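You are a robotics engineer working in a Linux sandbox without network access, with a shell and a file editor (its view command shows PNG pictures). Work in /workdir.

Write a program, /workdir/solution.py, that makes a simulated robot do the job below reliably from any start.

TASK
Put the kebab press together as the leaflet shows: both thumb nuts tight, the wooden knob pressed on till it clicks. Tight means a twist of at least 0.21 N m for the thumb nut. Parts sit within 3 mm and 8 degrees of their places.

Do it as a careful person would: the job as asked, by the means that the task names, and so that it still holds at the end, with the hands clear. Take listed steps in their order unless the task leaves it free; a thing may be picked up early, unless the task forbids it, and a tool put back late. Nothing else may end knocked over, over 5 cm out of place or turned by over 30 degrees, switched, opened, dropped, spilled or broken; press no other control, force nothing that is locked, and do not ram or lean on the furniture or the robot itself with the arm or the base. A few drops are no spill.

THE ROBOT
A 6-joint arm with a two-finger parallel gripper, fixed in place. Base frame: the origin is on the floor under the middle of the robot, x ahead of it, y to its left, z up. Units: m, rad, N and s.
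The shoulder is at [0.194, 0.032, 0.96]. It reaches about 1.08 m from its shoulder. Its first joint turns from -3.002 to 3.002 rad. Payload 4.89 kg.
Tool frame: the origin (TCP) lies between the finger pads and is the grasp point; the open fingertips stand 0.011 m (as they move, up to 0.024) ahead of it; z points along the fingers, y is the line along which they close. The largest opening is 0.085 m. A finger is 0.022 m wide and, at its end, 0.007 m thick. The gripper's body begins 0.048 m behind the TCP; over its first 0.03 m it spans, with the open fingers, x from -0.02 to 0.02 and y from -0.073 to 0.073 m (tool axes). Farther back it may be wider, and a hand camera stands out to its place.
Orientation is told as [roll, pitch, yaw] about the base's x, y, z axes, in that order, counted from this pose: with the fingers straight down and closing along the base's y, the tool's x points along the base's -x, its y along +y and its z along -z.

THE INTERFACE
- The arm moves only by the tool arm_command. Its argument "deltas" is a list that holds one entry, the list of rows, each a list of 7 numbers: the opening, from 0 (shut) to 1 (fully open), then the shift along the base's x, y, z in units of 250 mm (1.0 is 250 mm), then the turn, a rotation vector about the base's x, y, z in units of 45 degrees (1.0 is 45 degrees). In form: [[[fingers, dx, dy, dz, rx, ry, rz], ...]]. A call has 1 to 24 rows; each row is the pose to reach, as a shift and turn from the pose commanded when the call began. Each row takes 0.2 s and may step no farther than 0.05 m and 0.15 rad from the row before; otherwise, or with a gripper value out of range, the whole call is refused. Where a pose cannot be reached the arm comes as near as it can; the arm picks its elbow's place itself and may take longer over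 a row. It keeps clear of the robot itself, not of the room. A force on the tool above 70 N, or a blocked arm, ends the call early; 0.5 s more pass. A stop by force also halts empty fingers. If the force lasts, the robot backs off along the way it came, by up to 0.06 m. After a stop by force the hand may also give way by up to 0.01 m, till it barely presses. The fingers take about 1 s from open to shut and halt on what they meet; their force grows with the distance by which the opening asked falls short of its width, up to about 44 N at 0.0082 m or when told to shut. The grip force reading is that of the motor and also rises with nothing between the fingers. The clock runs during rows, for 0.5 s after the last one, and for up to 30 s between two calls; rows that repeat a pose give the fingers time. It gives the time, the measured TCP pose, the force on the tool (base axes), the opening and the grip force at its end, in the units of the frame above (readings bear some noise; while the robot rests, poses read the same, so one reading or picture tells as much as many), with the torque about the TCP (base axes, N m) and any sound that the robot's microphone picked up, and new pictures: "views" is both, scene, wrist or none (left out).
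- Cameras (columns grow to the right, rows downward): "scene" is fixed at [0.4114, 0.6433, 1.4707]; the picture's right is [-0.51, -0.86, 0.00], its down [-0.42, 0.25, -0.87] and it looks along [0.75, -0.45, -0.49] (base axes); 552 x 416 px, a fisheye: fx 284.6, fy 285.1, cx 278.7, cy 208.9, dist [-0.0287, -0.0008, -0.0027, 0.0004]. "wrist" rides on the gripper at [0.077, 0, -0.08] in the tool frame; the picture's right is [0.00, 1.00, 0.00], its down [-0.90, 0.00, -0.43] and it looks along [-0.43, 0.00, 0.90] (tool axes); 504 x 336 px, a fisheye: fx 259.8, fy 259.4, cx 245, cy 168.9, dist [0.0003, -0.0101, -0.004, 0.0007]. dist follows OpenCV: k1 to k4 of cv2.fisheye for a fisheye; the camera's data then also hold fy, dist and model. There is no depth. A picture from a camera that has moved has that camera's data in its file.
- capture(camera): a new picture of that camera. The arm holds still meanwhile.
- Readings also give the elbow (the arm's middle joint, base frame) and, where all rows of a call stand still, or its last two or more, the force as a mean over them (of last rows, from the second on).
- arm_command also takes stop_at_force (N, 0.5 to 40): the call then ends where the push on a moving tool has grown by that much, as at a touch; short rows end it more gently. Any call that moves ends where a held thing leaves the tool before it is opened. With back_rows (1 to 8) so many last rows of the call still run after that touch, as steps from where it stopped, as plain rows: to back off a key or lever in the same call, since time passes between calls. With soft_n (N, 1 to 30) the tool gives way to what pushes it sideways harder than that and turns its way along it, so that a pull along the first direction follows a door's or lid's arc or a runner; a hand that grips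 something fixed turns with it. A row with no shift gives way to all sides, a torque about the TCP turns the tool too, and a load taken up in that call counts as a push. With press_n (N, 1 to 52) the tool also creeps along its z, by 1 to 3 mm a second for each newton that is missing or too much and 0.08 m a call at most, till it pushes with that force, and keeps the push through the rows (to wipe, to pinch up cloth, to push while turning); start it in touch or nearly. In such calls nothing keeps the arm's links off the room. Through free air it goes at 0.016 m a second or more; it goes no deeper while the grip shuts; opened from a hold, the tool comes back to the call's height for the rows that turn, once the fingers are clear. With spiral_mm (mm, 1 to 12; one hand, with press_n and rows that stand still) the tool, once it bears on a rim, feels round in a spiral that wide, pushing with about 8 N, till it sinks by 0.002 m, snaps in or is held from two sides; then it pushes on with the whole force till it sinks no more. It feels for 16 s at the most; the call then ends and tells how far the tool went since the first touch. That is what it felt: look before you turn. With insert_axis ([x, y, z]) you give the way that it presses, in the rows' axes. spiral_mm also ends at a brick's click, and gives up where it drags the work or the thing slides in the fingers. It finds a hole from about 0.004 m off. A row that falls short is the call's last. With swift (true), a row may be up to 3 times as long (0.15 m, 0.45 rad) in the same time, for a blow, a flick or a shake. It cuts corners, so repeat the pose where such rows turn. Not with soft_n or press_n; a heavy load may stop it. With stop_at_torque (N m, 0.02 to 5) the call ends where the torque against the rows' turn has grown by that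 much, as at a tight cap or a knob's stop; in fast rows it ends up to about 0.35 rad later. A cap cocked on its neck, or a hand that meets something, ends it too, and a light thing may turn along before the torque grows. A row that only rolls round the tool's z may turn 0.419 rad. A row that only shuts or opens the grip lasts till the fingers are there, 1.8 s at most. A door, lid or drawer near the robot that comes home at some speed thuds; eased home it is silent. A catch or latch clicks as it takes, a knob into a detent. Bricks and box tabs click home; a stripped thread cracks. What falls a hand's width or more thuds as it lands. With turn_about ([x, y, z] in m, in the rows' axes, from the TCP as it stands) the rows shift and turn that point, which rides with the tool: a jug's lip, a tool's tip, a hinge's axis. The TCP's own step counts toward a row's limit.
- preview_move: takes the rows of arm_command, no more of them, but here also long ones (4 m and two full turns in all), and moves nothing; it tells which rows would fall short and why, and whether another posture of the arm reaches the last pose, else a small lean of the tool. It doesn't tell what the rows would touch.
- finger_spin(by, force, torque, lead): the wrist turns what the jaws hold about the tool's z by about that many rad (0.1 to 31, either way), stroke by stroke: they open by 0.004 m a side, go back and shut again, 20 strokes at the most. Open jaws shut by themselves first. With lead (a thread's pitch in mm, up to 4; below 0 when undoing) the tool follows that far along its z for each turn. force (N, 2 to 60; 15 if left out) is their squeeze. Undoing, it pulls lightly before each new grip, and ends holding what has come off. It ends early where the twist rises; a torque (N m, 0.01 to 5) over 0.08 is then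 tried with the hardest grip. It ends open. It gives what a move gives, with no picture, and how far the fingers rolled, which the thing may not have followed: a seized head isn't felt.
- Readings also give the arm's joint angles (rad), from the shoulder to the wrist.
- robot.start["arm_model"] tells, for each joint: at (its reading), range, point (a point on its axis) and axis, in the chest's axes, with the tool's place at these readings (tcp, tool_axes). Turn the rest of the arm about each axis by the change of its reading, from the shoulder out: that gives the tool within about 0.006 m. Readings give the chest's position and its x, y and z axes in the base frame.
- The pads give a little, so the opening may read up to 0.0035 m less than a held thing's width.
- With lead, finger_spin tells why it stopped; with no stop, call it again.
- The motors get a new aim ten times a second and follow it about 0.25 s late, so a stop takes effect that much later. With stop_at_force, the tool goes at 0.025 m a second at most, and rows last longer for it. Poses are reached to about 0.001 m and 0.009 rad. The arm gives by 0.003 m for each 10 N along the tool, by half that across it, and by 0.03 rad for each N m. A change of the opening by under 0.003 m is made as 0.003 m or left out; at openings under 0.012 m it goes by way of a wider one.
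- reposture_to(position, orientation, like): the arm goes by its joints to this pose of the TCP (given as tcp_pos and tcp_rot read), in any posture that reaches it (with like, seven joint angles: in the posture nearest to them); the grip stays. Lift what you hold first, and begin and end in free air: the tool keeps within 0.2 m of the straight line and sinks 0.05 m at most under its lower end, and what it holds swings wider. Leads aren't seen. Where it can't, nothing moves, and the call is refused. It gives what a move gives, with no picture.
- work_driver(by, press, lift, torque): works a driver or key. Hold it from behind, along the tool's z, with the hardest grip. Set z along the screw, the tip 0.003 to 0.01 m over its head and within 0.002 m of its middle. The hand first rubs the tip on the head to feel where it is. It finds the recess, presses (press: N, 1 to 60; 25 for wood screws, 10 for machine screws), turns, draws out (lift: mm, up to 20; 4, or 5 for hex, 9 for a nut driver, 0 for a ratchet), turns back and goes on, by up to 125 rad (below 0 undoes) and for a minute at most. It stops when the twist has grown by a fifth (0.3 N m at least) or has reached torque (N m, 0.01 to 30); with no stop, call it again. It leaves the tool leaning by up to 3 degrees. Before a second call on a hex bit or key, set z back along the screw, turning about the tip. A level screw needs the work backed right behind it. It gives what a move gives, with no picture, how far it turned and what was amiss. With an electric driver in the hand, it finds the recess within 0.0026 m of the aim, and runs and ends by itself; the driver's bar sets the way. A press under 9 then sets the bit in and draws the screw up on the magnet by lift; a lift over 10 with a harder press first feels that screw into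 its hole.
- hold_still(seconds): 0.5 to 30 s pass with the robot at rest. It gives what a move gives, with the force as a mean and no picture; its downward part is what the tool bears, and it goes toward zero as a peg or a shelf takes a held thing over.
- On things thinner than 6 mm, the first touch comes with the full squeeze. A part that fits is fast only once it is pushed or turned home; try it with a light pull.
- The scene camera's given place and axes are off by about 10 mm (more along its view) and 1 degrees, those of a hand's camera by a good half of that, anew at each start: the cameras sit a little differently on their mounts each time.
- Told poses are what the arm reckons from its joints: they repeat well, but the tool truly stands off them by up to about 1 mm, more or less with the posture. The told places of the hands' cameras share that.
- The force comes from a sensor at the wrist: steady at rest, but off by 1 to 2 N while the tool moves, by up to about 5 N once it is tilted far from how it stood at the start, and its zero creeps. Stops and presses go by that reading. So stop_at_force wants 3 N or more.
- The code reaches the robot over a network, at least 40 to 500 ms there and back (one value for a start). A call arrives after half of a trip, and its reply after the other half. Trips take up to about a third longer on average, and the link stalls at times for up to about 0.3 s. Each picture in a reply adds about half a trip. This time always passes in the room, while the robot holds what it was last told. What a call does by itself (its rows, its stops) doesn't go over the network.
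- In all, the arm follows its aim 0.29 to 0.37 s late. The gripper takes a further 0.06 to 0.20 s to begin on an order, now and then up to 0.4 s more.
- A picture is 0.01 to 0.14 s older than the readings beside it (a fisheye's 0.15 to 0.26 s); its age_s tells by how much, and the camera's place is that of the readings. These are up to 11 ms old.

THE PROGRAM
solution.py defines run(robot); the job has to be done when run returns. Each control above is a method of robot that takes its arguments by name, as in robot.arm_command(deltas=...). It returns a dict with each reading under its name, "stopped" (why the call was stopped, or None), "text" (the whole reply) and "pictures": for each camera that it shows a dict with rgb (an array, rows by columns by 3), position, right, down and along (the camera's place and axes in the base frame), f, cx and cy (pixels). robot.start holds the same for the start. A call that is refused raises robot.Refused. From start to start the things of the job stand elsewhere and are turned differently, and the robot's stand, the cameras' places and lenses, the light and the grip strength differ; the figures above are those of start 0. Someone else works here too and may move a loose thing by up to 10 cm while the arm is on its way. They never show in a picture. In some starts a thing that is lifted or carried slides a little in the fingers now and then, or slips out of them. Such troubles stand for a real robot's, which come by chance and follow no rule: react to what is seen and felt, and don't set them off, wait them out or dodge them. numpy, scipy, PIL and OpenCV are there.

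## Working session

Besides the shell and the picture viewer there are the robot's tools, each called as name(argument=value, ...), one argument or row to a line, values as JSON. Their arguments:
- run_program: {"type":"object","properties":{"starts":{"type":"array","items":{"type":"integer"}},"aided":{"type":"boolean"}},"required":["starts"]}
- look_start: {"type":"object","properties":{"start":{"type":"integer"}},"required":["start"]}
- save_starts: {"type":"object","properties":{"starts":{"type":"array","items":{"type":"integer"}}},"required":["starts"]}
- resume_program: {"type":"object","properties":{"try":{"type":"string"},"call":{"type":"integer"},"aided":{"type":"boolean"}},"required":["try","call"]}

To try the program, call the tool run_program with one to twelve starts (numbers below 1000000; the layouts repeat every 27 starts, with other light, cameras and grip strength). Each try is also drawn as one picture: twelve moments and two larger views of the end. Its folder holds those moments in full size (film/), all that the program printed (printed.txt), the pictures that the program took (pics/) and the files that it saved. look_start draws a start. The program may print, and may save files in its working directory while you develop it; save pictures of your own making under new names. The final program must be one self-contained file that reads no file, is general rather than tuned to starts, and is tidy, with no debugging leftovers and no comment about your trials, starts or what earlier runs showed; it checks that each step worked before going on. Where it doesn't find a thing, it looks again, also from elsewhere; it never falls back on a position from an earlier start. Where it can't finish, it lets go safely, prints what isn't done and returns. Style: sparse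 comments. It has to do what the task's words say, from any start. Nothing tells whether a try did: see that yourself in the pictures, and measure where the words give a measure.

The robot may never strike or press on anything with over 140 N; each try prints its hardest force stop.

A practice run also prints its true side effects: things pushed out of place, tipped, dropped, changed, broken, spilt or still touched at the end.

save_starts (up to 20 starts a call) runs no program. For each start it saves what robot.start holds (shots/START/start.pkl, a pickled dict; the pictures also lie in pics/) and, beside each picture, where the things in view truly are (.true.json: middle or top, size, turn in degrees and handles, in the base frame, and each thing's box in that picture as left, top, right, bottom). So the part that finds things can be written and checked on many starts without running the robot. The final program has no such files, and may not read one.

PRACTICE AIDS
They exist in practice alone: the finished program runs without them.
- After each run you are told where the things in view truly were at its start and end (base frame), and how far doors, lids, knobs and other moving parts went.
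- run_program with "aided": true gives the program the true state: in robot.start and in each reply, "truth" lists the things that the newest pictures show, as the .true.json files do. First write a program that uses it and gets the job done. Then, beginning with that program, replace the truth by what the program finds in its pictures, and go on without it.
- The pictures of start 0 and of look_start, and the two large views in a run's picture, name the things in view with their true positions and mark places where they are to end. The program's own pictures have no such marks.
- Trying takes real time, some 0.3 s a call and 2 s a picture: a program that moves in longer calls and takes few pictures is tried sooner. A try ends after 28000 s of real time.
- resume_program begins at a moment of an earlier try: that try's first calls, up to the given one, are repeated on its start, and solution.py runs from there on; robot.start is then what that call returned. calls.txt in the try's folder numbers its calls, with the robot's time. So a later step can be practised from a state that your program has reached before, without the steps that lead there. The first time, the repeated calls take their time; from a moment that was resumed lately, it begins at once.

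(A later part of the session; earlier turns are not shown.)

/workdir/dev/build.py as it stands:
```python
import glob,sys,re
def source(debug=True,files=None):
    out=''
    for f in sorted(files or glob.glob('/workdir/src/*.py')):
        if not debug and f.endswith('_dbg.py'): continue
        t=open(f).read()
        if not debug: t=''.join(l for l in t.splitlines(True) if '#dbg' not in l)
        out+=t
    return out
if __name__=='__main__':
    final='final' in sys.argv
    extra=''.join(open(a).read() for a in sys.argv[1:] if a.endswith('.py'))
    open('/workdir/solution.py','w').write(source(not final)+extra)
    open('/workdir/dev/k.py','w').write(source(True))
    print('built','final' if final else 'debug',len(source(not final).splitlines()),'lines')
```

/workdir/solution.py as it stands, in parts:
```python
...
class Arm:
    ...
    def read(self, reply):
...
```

```bash
cd /workdir; cat src/i_job.py
```

```text
# ---------------------------------------------------------------- the job

class Step:
    """Where a part goes, how high it is let go, and the things that it is threaded onto or into (mm above the board)."""

    def __init__(self, kind, side, seat, free, *guides):
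        self.kind, self.x, self.seat, self.free = kind, side * POST, seat / 1000, free / 1000
        self.guides = [(guide, z / 1000) for guide, z in guides]
        self.hover = self.guides[0][1] + 0.012
        self.rises = np.linspace(0, self.hover - self.free, 4)


STEPS = [
    Step(DISH, 0, 18, 20, (STAND, 27)),
    Step(SPACER, -1, 18, 83, (STAND, 194), (STAND, 163)),
    Step(SPACER, 1, 18, 83, (STAND, 194), (STAND, 163)),
    Step(YOKE, 0, 76, 121, (STAND, 194), (STAND, 163)),
    Step(NOZZLE, 0, 60, 60, (YOKE, 88), (YOKE, 78)),
    Step(BARREL, 0, 88, 88, (NOZZLE, 100)),
    Step(PISTON, 0, 100, 100, (BARREL, 163)),
    Step(BAR, 0, 163, 163, (PISTON, 225), (STAND, 194)),
    Step(NUT, -1, 177, 191, (STAND, 194)),
    Step(NUT, 1, 177, 191, (STAND, 194)),
    Step(COLLAR, 0, 177, 177, (PISTON, 225)),
    Step(KNOB, 0, 213, 214, (PISTON, 225)),
]


class Job(Bench):
    reviewed = False

    def station(self, step, height, guide=STAND):
        """The part's pose at a height above its seat's axis, as the guide marks that."""
        thing = next(thing for thing in self.press if thing.kind is guide)
        on_axis = carry(thing.pose, np.array([[step.x, 0, min(BOARD_TOP + height - thing.place[2], guide.height)]]))[0]
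        return pose(self.press[0].pose[:3, :3], np.r_[on_axis[:2], BOARD_TOP + height])

    def stand_moved(self, view):
        """Whether the picture shows too little red where the stand's foot should be."""
        stand = self.press[0]
        points = carry(stand.pose, np.array([(x, y, 0.018) for x, y in product(
            np.linspace(-0.09, 0.09, 19), np.linspace(-0.054, 0.054, 11))]))
        points = points[view.shows(points)]
        points = points[view.clear(points + 0.001 * Z, self.scenery)]
        note(self, "red", len(points), len(points) and view.tint("red", points).mean().round(2))  #dbg
        return len(points) > 15 and view.tint("red", points).mean() < 0.5

    def pick(self, part, grip, grasp):
        kind, planned = part.kind, part.pose
        self.opening = kind.size + PLAY
        self.go(grasp @ shift(-BACK * Z))
        if self.confirm(part, [self.snap()], 0.015) < 0.16 or norm(part.place - planned[:3, 3]) > 0.005:
            raise Trouble(f"the {kind.name} is no longer there")
        grasp = part.pose @ undo(planned) @ grasp
        self.follow([line(self.tool, grasp @ shift(-0.7 * BACK * Z))])
        if not self.creep(grasp, 8):
            raise Trouble(f"the fingers met something on their way to the {kind.name}")
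        error = (undo(self.tool) @ grasp)[:3, 3]
        self.fingers(0)
        note(self, "gripped", self.width, error * 1000, self.force)  #dbg
        if abs(self.width - kind.size) > 0.003:
            raise Trouble(f"the fingers missed the {kind.name}")
        self.things.remove(part)
        self.held, self.grip, self.clicked = part, shift(error * [1, 0, 1]) @ undo(grip), False
        self.taken_from = part.pose
        self.mark_grip(self.snap())
        self.lift()

    def lift(self):
        """Raises the held part straight up till it is free of all things."""
        path = shift(np.arange(0.025, 0.22, 0.005)[:, None] * Z) @ self.tool
        free = distance(self.things, carry(path @ self.grip, self.held.kind.body), 0.01).min(1) > 0.004
        if not self.creep(raised(self.tool, path[free.argmax(), 2, 3]), 15, 0.005):
            self.check_hold()
            raise Trouble(f"the {self.held.kind.name} is stuck")
        self.check_hold()

    @property
    def holding(self):
        return abs(self.width - self.held.kind.size) < 0.004

    def check_hold(self):
        if not self.holding:
            raise Trouble(f"the {self.held.kind.name} slipped")

    def mark_grip(self, view):
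        """Remembers where the held part's edges show."""
        part = self.held
        fit([view], [[part]], self.scenery, [0.0006] * 3 + [0.008] * 3, (4, 3, 2, 1.5))
        note(self, "bias", round(evidence([view], part, self.scenery), 2), offset(pose(self.tool[:3, :3], part.middle), self.tool @ self.grip, part.pose), describe(self, part))  #dbg
        points, uv, normals = view.edges(part, self.scenery)
        slopes = dot(view.slopes(points), normals[:, None])
        points += slopes * (view.gaps(uv, normals, 2.5, part.kind.colour)[0] / dot(slopes, slopes))[:, None]
        sharp = np.flatnonzero(view.support(view.pixels(points), normals) > 0.25)[::1 + len(points) // 500]
        part.pose = self.tool @ self.grip
        self.marks = carry(undo(part.pose), points[sharp]), normals[sharp]

    def measure_grip(self, view):
        """Finds those edges again, and tells whether the part has slid or swung in the fingers."""
        self.check_hold()
        (points, normals), pads = self.marks, shift((fingertip(self.width) - 0.008) * Z)
        bins = direction(normals, 4)
        weights = 1 / (np.bincount(bins)[bins] + 5)

        def scores(moves):
            support = view.support(view.pixels(carry(self.tool @ nudge(pads, moves) @ self.grip, points)), normals)
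            return support @ weights * (1 - 12 * norm(moves[:, :3], axis=1) - abs(moves[:, 4]))

        best = np.zeros(6)
        for size, ranges in ((1, ((-10, 11), (-5, 20), (-12, 13))), (0.25, [(-4, 5)] * 3)):
            ticks = np.array([(x, 0, z, 0, pitch, 0) for x, z, pitch in product(*(range(*ends) for ends in ranges))])
            moves = best + size * ticks * np.repeat([0.0008, 0.025], 3)
            best = moves[scores(moves).argmax()]
        still, moved = scores(np.array([0 * best, best]))
        if slid := moved > 1.12 * still:
            self.grip = nudge(pads, best) @ self.grip
            self.held.pose = self.tool @ self.grip
        note(self, "held", "SLID" * bool(slid), round(still / weights.sum(), 2), round(moved / weights.sum(), 2), best * 1000, describe(self, self.held))  #dbg
        return slid

    def facing(self, goal, rises):
        """The best of the ways round in which the held part can be brought to the goal."""
        kind = self.held.kind
        (cost,), (best,) = self.best(kind, goal @ alike(kind), undo(self.grip)[None], rises, margin=-0.0015)
        if np.isinf(cost):
            raise Trouble(f"the {kind.name} cannot be put there as it is held")
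        return undo(goal) @ best

    def let_go(self, at):
        part, self.held = self.held, None
        self.fingers(part.kind.size + PLAY)
        part.pose = at
        self.things.append(part)
        self.back_off()

    def free_places(self, kind, near):
        """Places on the board, within easy reach and clear of all things, best first."""
        grid = carry(self.board.pose, np.array([(x, y, BOARD.height) for x, y in product(
            np.arange(-0.36, 0.37, 0.02), np.arange(-0.1, 0.13, 0.02))]))
        room = distance(self.scenery, grid + 0.01 * Z, 0.15) - kind.half.max()
        cost = 0.08 * norm(grid - near, axis=1) - np.minimum(room, 0.07) + np.maximum(norm((grid - BASE)[:, :2], axis=1) - 0.8, 0)
        places = []
        for i in np.argsort(cost):
            if room[i] > 0.015 and all(norm(grid[i] - place) > 0.07 for place in places):
                places.append(grid[i])
        return places[:4]

    def perches(self, part):
        """Poses in which to set a part down, upright if possible, else so that it comes to lie on its side."""
        kind = part.kind
        yaws = heading(self.board.pose[:3, 0]) + np.arange(8) * np.pi / 4
        places = self.free_places(kind, part.middle)
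        upright = [resting(kind, place, 0, yaw) for place in places for yaw in yaws[:1 if kind.round else 4]]
        tilts = (1.3, 1.57) if kind.round and len(kind.rests) > 1 else ()
        return upright + [resting(kind, place, tilt, yaw) for tilt, place, yaw in product(tilts, places, yaws)]

    def set_down(self, perch):
        part = self.held
        facing = self.facing(perch, (0, 0.02))
        for _ in range(2):
            self.go(shift(0.02 * Z) @ perch @ facing @ undo(self.grip))
            if not self.measure_grip(self.snap()):
                break
        self.creep(shift(-0.004 * Z) @ perch @ facing @ undo(self.grip), 4, 0.002)
        self.check_hold()
        part.sure = perch[2, 2] > 0.999
        self.let_go(perch)

    def move_over(self, part):
        """Puts a part nearer, or more upright, for a better grip."""
        perches = self.perches(part)
        for cant, perch in product((0, 0.08, 0.16), perches):
            if plan := self.plan(part, perch, (0, 0.02), cant=cant):
                note(self, "move over", perch[:3, 3], perch[2, 2], self.cost)  #dbg
                self.pick(part, *plan)
                return self.set_down(perch)
        self.drag(part)

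    def drag(self, part):
        """Drags a part that offers no grip into the open, or off its edge, with the fingertips on its top."""
        part.sure, body = False, carry(part.pose, part.kind.body)
        crest = body[body[:, 2] > body[:, 2].max() - 0.001]
        top = crest[norm(crest - crest.mean(0), axis=1).argmin()]
        ways = 0.035 * turn(Z, np.arange(24) * np.pi / 12)[:, :3, 0]
        shifted = body + 0.003 * Z + np.linspace(0.25, 1, 4)[:, None, None, None] * ways[:, None]
        room = distance([thing for thing in self.scenery if thing is not part], shifted, 0.02).min(2)
        target = (self.free_places(part.kind, top) or [self.board.place])[0]
        merits = room.mean(0) - 0.1 * norm(top + ways - target, axis=1)
        if not part.kind.round:
            merits += abs(ways @ part.pose[:3, 2])
        poses = self.fingertips(top + 0.004 * Z)
        for way in ways[np.argsort(-merits)][:12]:
            costs = sum(self.rate(shift(k * way) @ poses, 0, (), [part]) for k in (0, 0.5, 1))
            if np.isfinite(costs.min()):
                break
        else:
            raise Trouble(f"there is no way to get at the {part.kind.name}")
        start = poses[costs.argmin()]
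        self.opening = 0
        self.go(start @ shift(-0.015 * Z))
        if not self.creep(shift(-0.01 * Z) @ start, 4, 0.002):
            self.creep(shift(way - 0.002 * Z) @ self.tool, 20)
        note(self, "dragged part", way, brief(self))  #dbg
        self.send(line(self.tool, shift(0.01 * Z) @ self.tool))
        self.back_off()

    def thread(self, step, facing):
        """Lowers the held part onto or into its guides, and tells whether it got all the way."""
        def aim(height, guide):
            return self.station(step, height, guide) @ facing @ undo(self.grip)

        def height():
            self.check_hold()
            return (self.held.pose @ undo(facing))[2, 3] - BOARD_TOP

        for guide, entry in step.guides:
            if height() > entry and self.creep(aim(entry + 0.003, guide)):
                self.creep(aim(entry - 0.004, guide), step=0.002)
            note(self, "entry", round(entry * 1000), "at", round(height() * 1000, 1), "off", (self.held.pose @ undo(facing) - self.station(step, height(), guide))[:2, 3] * 1000, brief(self))  #dbg
            if height() > entry - 0.0013:
                self.send([self.tool] * 2, press_n=6, spiral_mm=3, insert_axis=[0, 0, -1])
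                note(self, "SPIRAL", round(height() * 1000, 1), (self.held.pose @ undo(facing) - self.station(step, height(), guide))[:2, 3] * 1000, brief(self))  #dbg
            if height() > entry - 0.0013:
                return False
        falls = step.free > step.seat + 0.02
        for _ in range(3):
            if height() > step.free + 0.008:
                self.creep(aim(step.free + 0.005, STAND), 12, 0.005)
                note(self, "slid to", round(height() * 1000, 1), brief(self))  #dbg
        if height() < step.free + 0.008:
            self.creep(aim(step.free - 0.003 * (not falls), STAND), step=0.002)
        note(self, "down at", round(height() * 1000, 1), brief(self))  #dbg
        return height() < step.free + (0.02 if falls else 0.0045)

    def insert(self, step):
        misses = 0
        for _ in range(6):
            facing = self.facing(self.station(step, step.free), step.rises)
            hover = self.station(step, step.hover, step.guides[0][0]) @ facing
            self.bring(hover @ undo(self.grip))
            view = self.snap()
            if self.measure_grip(view):
                continue
            if self.stand_moved(view) and not self.reviewed:
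                raise Trouble("the stand has moved")
            if self.thread(step, facing):
                return self.held.pose @ undo(facing)
            self.creep(shift((hover[2, 3] - self.held.place[2]) * Z) @ self.tool, 15, 0.005)
            if (misses := misses + 1) == 2:
                break
        raise Trouble(f"the {step.kind.name} does not go in")

    def is_on(self, part, step):
        """Whether the part sits on its guide already."""
        seat = self.station(step, step.seat)
        offsets = carry(undo(seat) @ part.pose @ alike(part.kind), part.kind.body) - part.kind.body
        highest = step.free - step.seat - 0.002 if part.kind is NUT else 0.003
        return np.any((norm(offsets[..., :2], axis=-1).max(1) < 0.005) & (offsets[..., 2].max(1) < highest))

    def inspect(self, part, step):
        """Checks that the part has come to rest on its seat; in doubt, from several sides."""
        seat, expected = self.station(step, step.seat), part.pose
        seated = self.confirm(part, [self.snap()], 0.006, edge_evidence) > 0.3 and norm(part.place - seat[:3, 3]) < 0.0024
        if not seated:
            note(self, "DOUBT", (undo(seat) @ part.pose)[:2, 3] * 1000)  #dbg
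            part.pose = expected
            views = self.circle(part.middle, 0.15, 0.17, (-1.3, 0, 1.3))
            self.confirm(part, views, 0.006)
            free = Thing(part.kind, part.pose)
            others = [thing for thing in self.scenery if thing is not part]
            fit(views, [[free]], others, [0.002] * 3 + [0.03] * 3)
            note(self, "free", round(edge_evidence(views, free, others), 2), (free.middle - seat[:3, 3] - part.kind.height / 2 * Z) * 1000, describe(self, free))  #dbg
            seated = (edge_evidence(views, free, others) > 0.24 and free.pose[2, 2] > 0.996
                      and norm(free.middle - seat[:3, 3] - part.kind.height / 2 * Z) < 0.003)
        if not seated:
            part.sure = False
            raise Trouble(f"the {part.kind.name} is not on its seat")
        note(self, "seated", (undo(seat) @ part.pose)[:2, 3] * 1000, (undo(seat) @ expected)[:2, 3] * 1000)  #dbg
        part.pose = pose(part.pose[:3, :3], (part.place + expected[:3, 3]) / 2)

    def screw(self, nut, step):
        """Runs the nut down its stud and tightens it."""
        if self.held:
            self.held = None
            self.things.append(nut)
        else:
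            grasp = self.plan(nut, nut.pose, (0,), upright=True)
            if grasp is None:
                raise Trouble("there is no way to grip the thumb nut")
            self.opening = NUT.size + PLAY
            self.go(grasp[1] @ shift(-BACK * Z))
            self.creep(grasp[1], 8)
        heights = np.arange(step.seat - 0.003, step.hover, 0.0005)
        for _ in range(10):
            stopped = self.call("finger_spin", by=10, force=20, torque=0.27, lead=2)["stopped"]
            self.opening = self.width
            note(self, "spin", self.tool[2, 3], self.reply.get("fingers rolled"), brief(self))  #dbg
            nut.pose = self.station(step, step.seat)
            scores = search([self.snap()], [nut], self.scenery, shift((heights - step.seat)[:, None] * Z))
            height = heights[scores.argmax()]
            nut.pose = self.station(step, height)
            note(self, "nut at", round(height * 1000, 1), round(scores.max(), 2), describe(self, nut))  #dbg
            if stopped or scores.max() < 0.15:
                break
            upright = turn(Z, heading(self.tool[:3, 0]) + np.pi) @ DOWN
            centred = shift(nut.place + (0.006 + fingertip(NUT.size)) * Z) @ upright
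            self.follow([line(self.tool, shift(0.005 * Z) @ centred), line(shift(0.005 * Z) @ centred, centred)])
        self.back_off()
        if "torque" not in (stopped or "") or height > step.seat + 0.0025:
            raise Trouble("the thumb nut does not come tight")

    def press_knob(self, step):
        """Presses the knob with the shut fingertips till it clicks."""
        poses = self.fingertips(self.station(step, step.free + KNOB.height + 0.008, PISTON)[:3, 3])
        start = poses[self.rate(poses, 0, (0,)).argmin()]
        self.opening = 0
        self.go(start)
        self.creep(shift(-0.012 * Z) @ start, step=0.002)
        note(self, "knob touch", brief(self))  #dbg
        for _ in range(20):
            if self.clicked or self.force[2] > 55:
                break
            self.send([shift(-0.0015 * Z) @ self.tool] * 2)
        note(self, "knob", brief(self))  #dbg
        self.send(line(self.tool, shift(0.02 * Z) @ self.tool))
        self.back_off()
        if not self.clicked:
            raise Trouble("the knob does not click")

    def berth(self):
        """Where to move the stand if the arm cannot stand upright over both posts or get past them to a part."""
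        stand, reaches = self.press[0], []
        for part in self.loose:
            poses = (part.pose @ alike(part.kind) @ holds(part.kind)[0][:, None]).reshape(-1, 4, 4)
            costs = self.rate(poses, part.kind.size, (0,), [part, stand])
            if np.isfinite(costs).any():
                reaches.append(arm_balls(inverse(poses[np.isfinite(costs)])[0], hand_balls(part.kind.size + PLAY)))
        reaches.sort(key=lambda reach: len(reach[0]))

        def serves(at, slack):
            trial = Thing(STAND, at)
            return norm((carry(at, POSTS) - BASE)[:, :2], axis=1).max() < 0.867 - slack and all(
                (distance([trial], centres, radii + 0.05) - radii).min(1).max() > slack for centres, radii in reaches)

        if serves(stand.pose, 0.002):
            return None
        ticks = np.arange(-0.15, 0.151, 0.01)
        moves = np.array([(x, y, 0, 0, 0, yaw) for x, y, yaw in product(ticks, ticks, np.arange(-0.45, 0.46, 0.09))])
        poses = nudge(shift(stand.place), moves) @ stand.pose
        ways = norm(carry(poses, POSTS) - carry(stand.pose, POSTS), axis=-1)
        around = [thing for thing in self.scenery if thing not in self.press]
        for at in poses[np.argsort(ways.sum(1) + ways.max(1))]:
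            on_board = np.all(abs(carry(undo(self.board.pose) @ at, POSTS)[:, :2]) < BOARD.half[:2] - 0.03)
            if on_board and serves(at, 0.012) and distance(around, carry(line(stand.pose, at, 0.02), STAND.body), 0.02).min() > 0.008:
                return at

    def make_room(self):
        """Pulls the stand into its berth, a post at a time."""
        stand = self.press[0]
        for pulls in range(12):
            if (goal := self.berth()) is None:
                break
            ways = carry(goal, POSTS) - carry(stand.pose, POSTS)
            way, post = ways[norm(ways, axis=1).argmax()], POSTS[norm(ways, axis=1).argmax()]
            way = way * min(1, 0.05 / norm(way))
            grips, costs = holds(POLE)
            poses = stand.pose @ shift(post) @ alike(POLE) @ grips[:, None]
            costs = costs[:, None] + self.rate(poses, POLE.size, ()) + self.rate(shift(way) @ poses, POLE.size, (), self.press)
            note(self, "drag", ways, costs.min())  #dbg
            if np.isinf(costs.min()):
                break
            grasp = poses.reshape(-1, 4, 4)[costs.argmin()]
            self.opening = POLE.size + PLAY
            self.go(grasp @ shift(-BACK * Z))
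            if not self.creep(grasp, 8):
                raise Trouble("the fingers met something on their way to the post")
            self.fingers(0)
            self.creep(shift(way) @ self.tool, 35)
            note(self, "dragged", brief(self))  #dbg
            self.fingers(POLE.size + PLAY)
            pivot = carry(stand.pose, -post[None])[0]
            before, after = (carry(stand.pose, post[None])[0] - pivot + k * (self.tool - grasp)[:3, 3] * [1, 1, 0] for k in (0, 1))
            motion = nudge(shift(pivot), [*(after - norm(before) * unit(after)), 0, 0, np.cross(unit(before), unit(after))[2]])
            for thing in self.press:
                thing.pose = motion @ thing.pose
            self.back_off()
            self.follow_stand(self.circle(stand.middle, 0.15, 0.2, (-1.3, 0, 1.3)))
        if pulls:
            self.review()

    def review(self):
        """Looks everything over again, and first of all the guide on which the next part is to go."""
        views, step = self.overview(), STEPS[len(self.press) - 1]
        part = Thing(step.kind, self.station(step, step.seat))
        self.things = [thing for thing in self.things if thing in self.press or thing.kind is not step.kind
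                       or norm((thing.middle - part.place)[:2]) > 0.02]
        others, lifts = self.loose, shift(np.arange(0, step.guides[0][1] - step.seat, 0.001)[:, None] * Z)
        part.pose = lifts[search(views, [part], self.scenery, lifts).argmax()] @ part.pose
        if self.confirm(part, views, test=edge_evidence) > 0.24:
            self.things.append(part)
        self.recheck(others, views)

    def choose(self, step):
        """The nearest loose part for this step, once it is known well enough to be gripped."""
        for _ in range(5):
            if self.missing(step.kind):
                self.seek(step.kind)
            parts = [thing for thing in self.loose if thing.kind is step.kind]
            part = min(parts, key=lambda thing: norm(thing.place - self.station(step, step.free)[:3, 3]))
            if part.sure:
                return part
            self.study(part)
        raise Trouble(f"the {step.kind.name} cannot be made out")

    def put(self, step):
        kind = step.kind
        self.make_room()
        for _ in range(4):
            part = self.choose(step)
            if self.is_on(part, step):
                part.pose = self.station(step, step.seat if kind is not NUT else part.place[2] - BOARD_TOP)
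                break
            if plan := self.plan(part, self.station(step, step.free), step.rises, upright=kind is NUT):
                note(self, "==", kind.name, self.cost)  #dbg
                self.pick(part, *plan)
                reached = self.insert(step)
                if kind is not NUT:
                    self.let_go(pose(self.press[0].pose[:3, :3], np.r_[reached[:2, 3], BOARD_TOP + step.seat]))
                break
            self.move_over(part)
        else:
            raise Trouble(f"there is no good grip on the {kind.name}")
        if kind is NUT:
            self.screw(part, step)
        self.inspect(part, step)
        if kind is KNOB:
            self.press_knob(step)
        self.press.append(part)

    def empty_hand(self):
        """Sets down what the hand still holds, opens it and draws it back."""
        part = self.held
        if part and self.holding:
            try:
                self.lift()
                for perch in [*self.perches(part), self.taken_from]:
                    if np.isfinite(self.best(part.kind, perch @ alike(part.kind), undo(self.grip)[None], (0, 0.02), margin=-0.0015)[0]):
                        return self.set_down(perch)
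            except MISHAPS as trouble:
                note(self, "TROUBLE in empty_hand", trouble)  #dbg
                print(f"Mishap while setting the {part.kind.name} down: {trouble}.")
        if self.held:
            self.held, self.last_held = None, self.held.middle
        if self.opening < self.width - 0.002 or self.width < 0.002:
            self.fingers(self.width + PLAY)
        self.back_off()

    def persist(self, action, *arguments):
        """Tries an action till it works, and looks things over after each mishap."""
        for attempt in range(7):
            try:
                self.reviewed = attempt > 0
                if attempt:
                    self.empty_hand()
                if attempt and self.press:
                    self.review()
                return action(*arguments)
            except MISHAPS as trouble:
                note(self, "TROUBLE", trouble, "" if isinstance(trouble, Trouble) else __import__("traceback").format_exc())  #dbg
                print(f"Mishap: {trouble}.")
        raise Trouble("it failed too often")


def run(robot):
    robot = Recorder(robot)  #dbg
    job = Job(robot)
    try:
        job.persist(job.survey)
        for step in STEPS:
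            job.persist(job.put, step)
    except Trouble:
        print("Not done:", ", ".join(step.kind.name for step in STEPS[max(len(job.press) - 1, 0):]))
    finally:
        try:
            job.empty_hand()
            job.rise(1.1)
        except MISHAPS as trouble:
            print(f"The hand is not drawn back: {trouble}.")
        robot.save()  #dbg
```

```bash
cd /workdir; cat src/d_view.py src/e_find.py
```

```text
# ---------------------------------------------------------------- pictures

# Margins in log colour against the board: red over green, blue over green, brightness.
COLOURS = {
    "blue": lambda r, b, light: [(b - r + 0.18) / 2],
    "red": lambda r, b, light: [r + b - 0.15],
    "brass": lambda r, b, light: [-0.6 - b - np.maximum(r - 0.35, 0)],
    "green": lambda r, b, light: [-0.13 - r, -0.22 - b],
    "brown": lambda r, b, light: [r - 0.37, b + 0.8, -0.3 - b, 0.1 - r - b, (0.15 - light) / 2],
    "black": lambda r, b, light: [(-0.7 - light) / 3, b + 0.45, np.maximum(0.35 - r, (-1 - light) / 3), r + 0.15],
    "white": lambda r, b, light: [r - 0.04, 0.25 - r, b + 0.3, -0.07 - b, (light + 0.3) / 3],
    "steel": lambda r, b, light: [0.25 - r, r + 0.12, b + 0.3, np.maximum(-0.07 - b, (-0.35 - light) / 3)],
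}


def sample(image, uv, how=cv2.INTER_LINEAR):
    if not uv.size:
        return np.zeros(uv.shape[:-1] + image.shape[2:], image.dtype)
    uv = uv.astype(np.float32)
    return cv2.remap(image, uv[..., 0], uv[..., 1], how, borderMode=cv2.BORDER_REPLICATE)


def direction(normals, count):
    return np.rint(np.arctan2(normals[:, 1], normals[:, 0]) * count / np.pi).astype(int) % count


def told_pose(picture):
    u, _, v = np.linalg.svd(np.c_[picture["right"], picture["down"], picture["along"]])
    return pose(u @ v, picture["position"])


class Mount:
    """The wrist camera's pose in the tool frame: as told, and as calibrated."""

    def __init__(self, told):
        self.told, self.true = told, told.copy()


class View:
    """A picture of the wrist camera, with the tool's pose and the finger opening."""

    def __init__(self, picture, width, mount):
        self.lens, self.width, self.mount = picture, width, mount
        self.tool = told_pose(picture) @ undo(mount.told)
        self.rgb = picture["rgb"].astype(np.float32)
        self.light = cv2.GaussianBlur((self.rgb / 255) ** 2.2, (0, 0), 0.7)
        rows, columns = self.rgb.shape[:2]
        self.mask = np.zeros((rows, columns), np.uint8)
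        cv2.circle(self.mask, (int(picture["cx"]), int(picture["cy"])), int(0.54 * columns), 2, -1)
        self.mask[:3] = self.mask[-3:] = self.mask[:, :3] = self.mask[:, -3:] = 0
        tip, half = fingertip(width), width / 2
        pad = [(x, half + y, tip - z) for x in (-0.011, 0.012)
               for y, z in ((-0.001, 0), (0.008, 0), (0.013, 0.025), (0.013, 0.07), (-0.001, 0.07))]
        link = [(0.015, half, tip - 0.045), (0.012, half + 0.027, tip - 0.041), (0.012, half / 2 + 0.055, -0.06),
                (0.03, 0.075, -0.08), (0.02, half - 0.008, -0.07)]
        for corners in (np.array(part) * [1, side, 1] for part in (pad, link) for side in (-1, 1)):
            hull = cv2.convexHull(self.pixels(carry(self.tool, corners)).astype(np.int32))
            self.mask = np.minimum(self.mask, cv2.fillConvexPoly(0 * self.mask + 2, hull, 1))

    @property
    def camera(self):
        return self.tool @ self.mount.true

    def pixels(self, points):
        lens, camera = self.lens, self.camera
        local = (points - camera[:3, 3]) @ camera[:3, :3]
        r = np.hypot(local[..., 0], local[..., 1]) + 1e-9
        t = np.minimum(np.arctan2(r, local[..., 2]), 1.5)
        scale = t * np.polyval([*lens["dist"][::-1], 1], t * t) / r
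        return local[..., :2] * scale[..., None] * [lens["f"], lens["fy"]] + [lens["cx"], lens["cy"]]

    def slopes(self, points):
        """Pixels per metre along x, y and z."""
        return (self.pixels(points[:, None] + 1e-5 * np.eye(3)) - self.pixels(points)[:, None]) / 1e-5

    def shows(self, points):
        """Which points lie in the picture and are not behind the fingers."""
        uv = np.clip(np.rint(self.pixels(points)), 0, np.array(self.mask.shape[::-1]) - 1).astype(int)
        state = self.mask[uv[..., 1], uv[..., 0]]
        local = (points - self.tool[:3, 3]) @ self.tool[:3, :3]
        between = (abs(local[..., 1]) < self.width / 2 - 0.001) | (local[..., 0] > 0.013) & (local[..., 2] < 0.03)
        return (state == 2) | (state == 1) & between

    def clear(self, points, things):
        """Which points are not hidden by these things."""
        rays = self.camera[:3, 3] - points
        depth = 0.3 if len(things) > 1 else 2 * max(thing.kind.half.max() for thing in things)
        along = np.r_[np.geomspace(0.0008, 0.016, 10), np.arange(0.02, depth, 0.004)]
        along = np.minimum(along, norm(rays, axis=1)[:, None])
        return distance(things, points[:, None] + along[..., None] * unit(rays)[:, None], 0.0001).min(1) > -0.0001

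    def edges(self, thing, others=()):
        """Visible edge points of a thing, their pixels, and the edges' normals in the picture."""
        edges = thing.kind.edges(carry(undo(thing.pose), self.camera[None, :3, 3])[0]) @ thing.pose[:3, :3].T
        edges[:, 0] += thing.place
        edges = edges[self.shows(edges[:, 0])]
        edges = edges[self.clear(edges[:, 0] + 0.0005 * edges[:, 2], {thing, *others})]
        uv = self.pixels(edges[:, 0])
        along = unit(self.pixels(edges[:, 0] + 1e-5 * edges[:, 1]) - uv)
        return edges[:, 0], uv, along[:, ::-1] * [-1, 1]

    def balance(self, board, fallback):
        """Takes the board's colour as the reference for all colours."""
        points = carry(board.pose, BOARD.body * [1, 1, 0] + BOARD.height * Z)
        points = points[self.shows(points)]
        self.reference = fallback
        if len(points) > 12:
            colours = np.log(sample(self.rgb, self.pixels(points)[None])[0] + 5)
            blueness = colours[:, 2] - colours[:, 0]
            self.reference = np.median(colours[blueness >= np.median(blueness)], 0)
        self.tints = {}

    def tinted(self, colour):
        """How well each pixel has this colour."""
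        if colour not in self.tints:
            r, g, b = np.moveaxis(np.log(cv2.GaussianBlur(self.rgb, (0, 0), 0.8) + 5) - self.reference, -1, 0)
            margins = COLOURS[colour](r - g, b - g, (r + g + b) / 3)
            self.tints[colour] = np.clip(0.5 + np.min(margins, 0) / 0.08, 0, 1).astype(np.float32)
        return self.tints[colour]

    def tint(self, colour, points):
        return sample(self.tinted(colour), self.pixels(points.reshape(len(points), -1, 3))).reshape(points.shape[:-1])

    @cached_property
    def ridges(self):
        """For each of eight directions, how clearly each pixel lies on an edge that faces that way."""
        smooth = cv2.GaussianBlur(self.rgb, (0, 0), 0.9)
        gx, gy = (cv2.Sobel(smooth, -1, *order, ksize=1) / 2 for order in ((1, 0), (0, 1)))
        xx, xy, yy = dot(gx, gx), dot(gx, gy), dot(gy, gy)
        maps = []
        for angle in np.arange(8) * np.pi / 8:
            c, s = float(np.cos(angle)), float(np.sin(angle))
            power = np.maximum(c * c * xx + 2 * c * s * xy + s * s * yy, 0)
            peak = power / (cv2.dilate(power, np.ones((3, 3))) + 1e-3)
            maps.append(cv2.GaussianBlur(peak * power / (4 * (xx + yy) - 3 * power + 16), (0, 0), 0.6))
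        return np.array(maps, np.float16)

    def support(self, uv, normals):
        uv = np.clip(np.rint(uv), 0, np.array(self.mask.shape[::-1]) - 1).astype(int)
        return self.ridges[direction(normals, 8), uv[..., 1], uv[..., 0]].astype(np.float32)

    def gaps(self, uv, normals, reach, colour):
        """How far along each normal the picture's edge lies, and how much to trust it; afar, only the colour counts."""
        image = self.light if reach < 6 else cv2.merge([self.tinted(colour)] * 3)
        offsets = np.arange(-reach - 1, reach + 1.1, 0.5)
        across = uv[:, None] + offsets[:, None] * normals[:, None]
        aside = normals[:, None, ::-1] * [-0.8, 0.8]
        light = sum(sample(image, across + side * aside, cv2.INTER_CUBIC) for side in (-1, 1)) / 2
        steep = norm(light[:, 2:] - light[:, :-2], axis=2)
        before, here, after, offsets = steep[:, :-2], steep[:, 1:-1], steep[:, 2:], offsets[2:-2]
        contrast = here / (np.maximum(light[:, 2:-2].max(2), 0) + 0.01) ** 0.6
        merit = (here > before) & (here >= after)
        merit = merit * contrast ** 2 / (contrast ** 2 + 0.06 ** 2) * np.exp(-(offsets / reach) ** 2)
        best = np.arange(len(uv)), merit.argmax(1)
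        bend = np.minimum(before[best] - 2 * here[best] + after[best], -1e-9)
        return offsets[best[1]] + np.clip(0.25 * (before[best] - after[best]) / bend, -0.5, 0.5), merit[best]


# ---------------------------------------------------------------- fitting

def nudge(frame, delta):
    """The motion of a shift and turn (six numbers) along and about a frame's axes."""
    delta = np.asarray(delta)
    return frame @ shift(delta[..., :3]) @ turn(delta[..., 3:]) @ undo(frame)


def levers(points, slopes, frame):
    return np.c_[slopes @ frame[:3, :3], np.cross(points - frame[:3, 3], slopes) @ frame[:3, :3]]


def fit(views, groups, others, spread, reaches=(3, 2, 1.5), frame=None, mount=None):
    """Moves each rigid group of things, and the mount if given, till the edges match the pictures."""
    homes = [[thing.pose for thing in group] for group in groups]
    frames = [shift(group[0].middle) if frame is None else frame for group in groups]
    prior = (np.r_[np.tile(spread, len(groups)), [0.006] * 3, [0.012] * 3] + 1e-6) ** -2.0
    delta, home_mount = np.zeros(len(prior)), views[0].mount.true
    for reach in reaches:
        rows = []
        for view, (i, group) in product(views, enumerate(groups)):
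            for thing in group:
                points, uv, normals = view.edges(thing, others)
                if len(points):
                    slopes = dot(view.slopes(points), normals[:, None])
                    row = np.zeros((len(points), len(prior)))
                    row[:, 6 * i:6 * i + 6] = levers(points, slopes, frames[i])
                    row[:, -6:] = -levers(points, slopes, view.camera) if mount else 0
                    rows.append((row, *view.gaps(uv, normals, reach, thing.kind.colour)))
        if not rows:
            return
        J, gaps, trust = (np.concatenate(column) for column in zip(*rows))
        step = 0 * delta
        for scale in (0.8, 0.5, 0.35, 0.35, 0.35):
            weighted = J.T * trust / (1 + ((gaps - J @ step) / (scale * reach)) ** 2)
            step = np.linalg.solve(weighted @ J + np.diag(prior), weighted @ gaps - prior * delta)
        delta += step
        for i, group in enumerate(groups):
            for thing, home in zip(group, homes[i]):
                thing.pose = nudge(frames[i], delta[6 * i:6 * i + 6]) @ home
        if mount:
            mount.true = home_mount @ nudge(np.eye(4), delta[-6:])


def search(views, group, others, motions, effort=60000):
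    """The mean support of the group's edges after each of these small motions."""
    total, count = np.zeros(len(motions)), 0
    for view, thing in product(views, group):
        points, _, normals = view.edges(thing, others)
        skip = 1 + len(points) * len(motions) // effort
        total += skip * view.support(view.pixels(carry(motions, points[::skip])), normals[::skip]).sum(-1)
        count += len(points)
    return total / max(count, 20)


def slide(views, group, others, reach, step, yaws=(0,), effort=60000):
    """Moves a group over the table to where its edges are best supported."""
    ticks = np.arange(-reach, reach + step / 2, step)
    motions = nudge(shift(group[0].middle), [(x, y, 0, 0, 0, yaw) for x, y, yaw in product(ticks, ticks, yaws)])
    scores = search(views, group, others, motions, effort)
    for thing in group:
        thing.pose = motions[scores.argmax()] @ thing.pose
    return scores.max()


def edge_evidence(views, thing, others):
    """From 0 to 1, how well its edges, of every direction and in every view, speak for a thing being there."""
    groups, seen = [], 0
    for view in views:
        _, uv, normals = view.edges(thing, others)
        support, bins = view.support(uv, normals), direction(normals, 4)
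        groups += [(support[bins == i].mean(), np.sum(bins == i)) for i in np.unique(bins)]
        seen += len(uv) > 20
    if not seen:
        return 0
    means, counts = np.array(groups).T
    coverage = counts.sum() / (counts.sum() + 15) * (2 + min(seen, 3)) / (2 + min(len(views), 3))
    return coverage * (np.exp(np.average(np.log(means + 0.03), weights=np.minimum(counts, 12))) - 0.03)


def evidence(views, thing, others):
    """The same for its edges and colour together."""
    tints, others = [], [other for other in others if other is not thing]
    for view in views:
        points = carry(thing.pose, thing.kind.core)
        points = points[view.shows(points)]
        points = points[view.clear(points, others)] if others else points
        if len(points):
            glare = sample(view.rgb, view.pixels(points)[None])[0, :, :2].min(1) > 248
            tints.append(np.maximum(view.tint(thing.kind.colour, points), 0.4 * glare))
    return edge_evidence(views, thing, others) * min(1, 0.3 + 1.5 * np.concatenate(tints).mean()) if tints else 0


# ---------------------------------------------------------------- finding things

def ranked(entries):
    return sorted(entries, key=lambda entry: -entry[0])


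def blue_patch(views):
    """Pose and size of the bluest large patch at the board's height."""
    ticks = np.arange(-1.3, 1.3, 0.01)
    grid = np.stack([*np.meshgrid(ticks, ticks), np.full((len(ticks),) * 2, BOARD_TOP)], -1)
    blue, seen = np.zeros((2, *grid.shape[:2]))
    for view in views:
        r, g, b = np.moveaxis(np.log(sample(view.rgb, view.pixels(grid)) + 2), -1, 0)
        ok = view.shows(grid) & (unit(view.camera[:3, 3] - grid)[..., 2] > 0.35) & (g > 3.5) & (abs(2 * g - r - b) < 0.15)
        blue += ok * (b - r + 1)
        seen += ok
    blue /= np.maximum(seen, 1)
    labels, _ = ndimage.label(ndimage.binary_opening(blue > max(ndimage.median_filter(blue, 9).max() - 0.17, 0.85)))
    sizes = np.bincount(labels.ravel(), minlength=2)[1:]
    if sizes.max() < 60:
        return None, 0
    centre, size, angle = cv2.minAreaRect(grid[labels == sizes.argmax() + 1][:, :2].astype(np.float32))
    at = shift([*centre, TABLE_TOP]) @ turn(Z, np.radians(angle + 90 * (size[1] > size[0])))
    return at @ turn(Z, np.pi * (at[:3, 1] @ (at[:3, 3] - BASE) < 0)), np.array([max(size), min(size)])


def leaflet_pose(views, board):
    """Where the leaflet leans behind the board: white above its foot, and not in front of it."""
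    trials = np.array(list(product(np.arange(-0.16, 0.07, 0.02), np.arange(0.21, 0.31, 0.005), np.arange(-0.36, 0.37, 0.04))))
    feet = board.pose @ shift(trials * [1, 1, 0]) @ turn(Z, trials[:, 2])
    foot, lean = np.linspace(-0.205, 0.205, 30)[:, None] * X, turn(X, -0.47)
    on, before = carry(feet @ lean, np.vstack([foot + 0.008 * Z, foot + 0.02 * Z])), carry(feet, np.vstack([foot - 0.008 * Y, foot - 0.016 * Y]))
    scores = sum(view.shows(on) * view.shows(before) * (view.tint("white", on) - view.tint("white", before)) for view in views)
    return feet[scores.sum(1).argmax()] @ lean


def supports(kind, place, ground, radius=0.012):
    """The heights on which a thing may lie at this place."""
    ring = place + radius * turn(Z, np.arange(8) * np.pi / 4)[:, :3, 0]
    return np.unique(np.round([*terrain(ground, np.vstack([ring, place])), *(BOARD_TOP + rise for rise in RISES.get(kind, ()))], 4))


def footprint(kind, tilt, yaw, cell):
    size = int(norm(kind.half) / cell) + 4
    points = carry(resting(kind, 0 * Z, tilt, yaw), kind.body)[:, :2] / cell + size
    inside = cv2.fillConvexPoly(np.zeros((2 * size + 1,) * 2, np.float32), cv2.convexHull(np.rint(points).astype(np.int32)), 1)
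    around = cv2.dilate(inside, np.ones((7, 7))) - inside
    return inside / inside.sum() - 0.6 * around / around.sum()


def rim_match(kind, views, plane, weights, cell):
    """How clearly a circle as wide as the kind's top shows round each point of a plane."""
    total = 0
    for view, weight in zip(views, weights):
        flat = sample(cv2.GaussianBlur(view.rgb, (0, 0), 1), view.pixels(plane))
        slope = cv2.Sobel(flat, -1, 1, 0, ksize=1) + 1j * cv2.Sobel(flat, -1, 0, 1, ksize=1)
        total = total + weight * dot(slope, slope) / (dot(abs(slope), abs(slope)) + 600)
    total /= sum(weights) + 0.1
    ticks = np.arange(-20, 21) * cell
    spot = ticks + 1j * ticks[:, None]
    ring = np.exp(-((abs(spot) - kind.half[0] + 0.001) / cell) ** 2)
    ring = ring / ring.sum() * np.exp(2j * np.angle(spot))
    return cv2.filter2D(total.real, -1, ring.real) + cv2.filter2D(total.imag, -1, ring.imag)


def guesses(kind, views, board, others):
    """Places, tilts and headings at which the kind's colour fills its footprint, best first."""
    cell, found = 0.003, []
    cells = np.meshgrid(np.arange(-0.6, 0.6, cell), np.arange(-0.22, 0.36, cell), BOARD.height)
    grid = np.concatenate(cells, -1) @ board.pose[:3, :3].T + board.place
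    grid[..., 2] = terrain([board, *others], grid)
    for tilt in kind.rests:
        body = carry(resting(kind, 0 * Z, tilt), kind.body)
        wide = norm(body[:, :2], axis=1)
        by_rim = kind.colour == "steel" and not tilt
        plane = grid + Z * (kind.height if by_rim else body[wide > 0.8 * wide.max(), 2].mean())
        seen = [view.shows(plane) * np.maximum(unit(view.camera[:3, 3] - plane)[..., 2] - 0.4, 0) for view in views]
        heat = sum(weight * view.tint(kind.colour, plane) for weight, view in zip(seen, views)) / (sum(seen) + 0.1)
        heat = (heat * (distance(others, plane + 0.001 * Z, 0.001) > 0)).astype(np.float32)
        if kind.round:
            yaws = np.arange(0, np.pi * (2 - (kind.flips and tilt > 1.5)), 0.26) if np.sin(tilt) > 0.1 else np.zeros(1)
        else:
            yaws = np.arange(0, np.pi, 0.06)
        match = np.array([cv2.filter2D(heat, -1, footprint(kind, tilt, yaw, cell)) for yaw in yaws])
        if by_rim:
            match = 1.5 * rim_match(kind, views, plane, seen, cell)[None]
        best = match.max(0)
        for i, j in np.argwhere((best == ndimage.maximum_filter(best, 11)) & (best > 0.1)):
            likely = yaws[match[:, i, j] >= (0.8 if kind.round else 0.97) * best[i, j]]
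            found.append((best[i, j], grid[i, j], tilt, likely + heading(board.pose[:3, 0])))
    return ranked(found)


def sunk(thing, board):
    """Whether the thing would be stuck in the board."""
    core = carry(thing.pose, thing.kind.core)
    return np.any(core[:, 2] < terrain([board], core) - 0.005)


def settle(views, thing, others, board):
    """Fits a thing freely, then lays it flat if it is close to a way in which it can lie; gives its evidence."""
    kind = thing.kind
    fit(views, [[thing]], others, [0.004, 0.004, 0.003, 0.1, 0.1, 0.1], (3, 2, 2, 1.5))
    free, score = thing.pose, evidence(views, thing, others)
    body = carry(free, kind.body)
    tilt = kind.rests[abs(kind.rests - np.arccos(free[2, 2].clip(-1, 1))).argmin()]
    height = min(supports(kind, thing.middle, [board, *others], 0.02), key=lambda z: abs(z - body[:, 2].min()))
    yaw = heading(free[:3, 2]) + np.pi / 2 if np.sin(tilt) > 0.1 else heading(free[:3, 0])
    thing.pose = resting(kind, np.r_[thing.middle[:2], height], tilt, yaw)
    fit(views, [[thing]], others, [0.004, 0.004, 0, 0, 0, 0.1])
    flat = evidence(views, thing, others) * (not sunk(thing, board))
    close = norm(thing.pose[:3, 2] - free[:3, 2]) < 0.07 and abs(body[:, 2].min() - height) < 0.004
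    if flat > (0.75 if close else 0.9) * score:
        return flat
    thing.pose = free
    return score * (0.5 if sunk(thing, board) else 0.9)


def collides(thing, others):
    inside = distance(others, carry(thing.pose, thing.kind.core), 0.001) < -0.001
    return inside.mean() > 0.15 or any(other.kind is thing.kind and norm(other.middle - thing.middle) < 0.011 for other in others)


def nearest(views, place, count):
    return sorted(views, key=lambda view: norm(view.camera[:3, 3] - place) + (not view.shows(place)))[:count]


def leaning(kind, views, place, yaws, board, others):
    """The likeliest poses of a thing that leans on something near this place."""
    if kind.round:
        attitudes = [(tilt, yaw, 0) for tilt in np.arange(0.25, 1.6 if kind.flips else 3.1, 0.25)
                     for yaw in np.linspace(0, 2 * np.pi, int(24 * np.sin(tilt)) + 2, endpoint=False)]
    else:
        attitudes = product(np.arange(-1.2, 1.7, 0.4), yaws[0] + np.array([-0.12, 0, 0.12]), np.arange(-0.7, 0.71, 0.14))
    heights = supports(kind, place, [board, *others], kind.half.max())[:3]
    trials = [Thing(kind, resting(kind, np.r_[place[:2], z], *attitude)) for attitude, z in product(attitudes, heights)]
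    scores = [slide(views, [trial], [], 0.021, 0.003, effort=15000) for trial in trials]
    trials = [trials[i] for i in np.argsort(scores)[::-1] if not collides(trials[i], others)][:12]
    random = np.random.default_rng(0)
    for trial, scale in product(trials, (1, 0.6, 0.3)):
        motions = nudge(shift(trial.middle), random.normal(size=(1000, 6)) * np.repeat([0.003, 0.08], 3) * scale)
        trial.pose = motions[search(views, [trial], others, motions).argmax()] @ trial.pose
    return sorted(trials, key=lambda trial: -evidence(views, trial, others))[:4]


def locate(kind, views, board, others, near=None):
    """Things of this kind that the pictures may show, each with its evidence, best first; near a place, also leaning ones."""
    found, best = [], 0
    hints = [hint for hint in guesses(kind, views, board, others) if near is None or norm(hint[1][:2] - near[:2]) < 0.08]
    for match, place, tilt, yaws in hints[:30]:
        if best > 0.45 and match < 0.7 * hints[0][0]:
            break
        heights = supports(kind, place, [board, *others])
        trials = [Thing(kind, resting(kind, np.r_[place[:2], z], tilt, yaw)) for z, yaw in product(heights, yaws)]
        turns = (-0.02, 0, 0.02) if not kind.round else (0,) if np.sin(tilt) < 0.1 else (-0.1, -0.05, 0, 0.05, 0.1)
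        scores = [slide(nearest(views, place, 4), [trial], [], 0.012, 0.002, turns) * (1 - sunk(trial, board) / 2)
                  for trial in trials]
        trial = trials[np.argmax(scores)]
        if max(scores) > 0.6 * best and not collides(trial, others):
            found.append((settle(views, trial, others, board), trial))
            best = max(best, found[-1][0])
    if near is not None and hints and best < 0.42:
        _, place, _, yaws = hints[0]
        trials = leaning(kind, nearest(views, place, 3), place, yaws, board, others)
        found += [(settle(views, trial, others, board), trial) for trial in trials]
    return ranked(found)
```

```bash
cd /workdir; cat dev/log.sh; cat dev/t41.py; ls runs | tail -20
```

```text
#!/bin/bash
# log.sh RUN [pattern]
sed 's/np.float64//g; s/\(\.[0-9][0-9][0-9][0-9]\)[0-9]*/\1/g; s/ cpu[0-9]*//' /workdir/runs/$1/notes.txt | grep -E "${2:-.}" | cut -c1-${3:-200}
"""carry paths offline: mean height of the part and least room"""
from world import *
def sim(h):
    h.path=[]
    def follow(legs):
        p=np.concatenate(legs); h.path.append((p,h.clearance(p))); h.tool=p[-1]; h.held.pose=h.tool@h.grip
    h.follow=follow
for s in (0,2,14,20,7):
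  row=[]
  for n,st in enumerate(STEPS):
    try: h=world(s,n); part=min([t for t in h.loose if t.kind is st.kind],key=lambda t:norm(t.place-h.station(st,st.free)[:3,3]))
    except ValueError: continue
    pl=h.plan(part,h.station(st,st.free),st.rises,upright=st.kind is NUT)
    if not pl: continue
    h.things.remove(part); h.held=part; h.grip=undo(pl[0]); h.width=part.kind.size; h.opening=0; sim(h); out=[]
    path=shift(np.arange(0.025,0.22,0.005)[:,None]*Z)@pl[1]; free=distance(h.things,carry(path@h.grip,part.kind.body),.01).min(1)>.004
    for f in (h.go,lambda g:K.Arm.__dict__['bring'].__defaults__[0](h,g)):
        h.tool=path[free.argmax()]; h.path=[]; fc=h.facing(h.station(st,st.free),st.rises); t0=time.time()
        f(h.station(st,st.hover)@fc@undo(h.grip))
        P=np.concatenate([p for p,_ in h.path]); ds=norm(np.diff(P[:,:3,3],axis=0),axis=1); z=carry(P@h.grip,part.kind.body)[...,2].min(1)[1:]-BOARD_TOP
        out.append('%d/%d'%(100*ds.sum(),100*(z@ds)/ds.sum()))
    row.append('%s %s>%s %.0fs'%(st.kind.name[:4],*out,time.time()-t0))
  print(s,' | '.join(row),flush=True)
031_start66
031_start67
031_start68
031_start72
031_start73
031_start75
031_start76
031_start77
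031_start78
031_start79
032_start14
032_start41
032_start68
032_start95
033_start101
033_start81
033_start83
033_start85
033_start87
033_start93
```

```bash
cd /workdir; export OMP_NUM_THREADS=1 OPENBLAS_NUM_THREADS=1; cp -r src tmp/src_033b; python3 dev/build.py; python3 -c "import ast;ast.parse(open('solution.py').read())"; grep -n "^DROP" solution.py; ls runs/033_start87 | head; cat runs/033_start87/printed.txt | tail -20
```

```text
built debug 1785 lines
1750:DROP = 0.35
calls.txt
film
film.png
log.json
notes.txt
pics
printed.txt
solution.py
Mishap: the crossbar slipped.
Mishap: the crossbar is not in sight.
Mishap: the crossbar is not in sight.
Mishap: there is no way to grip the crossbar.
Mishap: there is no way to grip the crossbar.
Mishap: there is no way to grip the crossbar.
Mishap: there is no way to grip the crossbar.
Not done: crossbar, thumb nut, thumb nut, collar, knob
```

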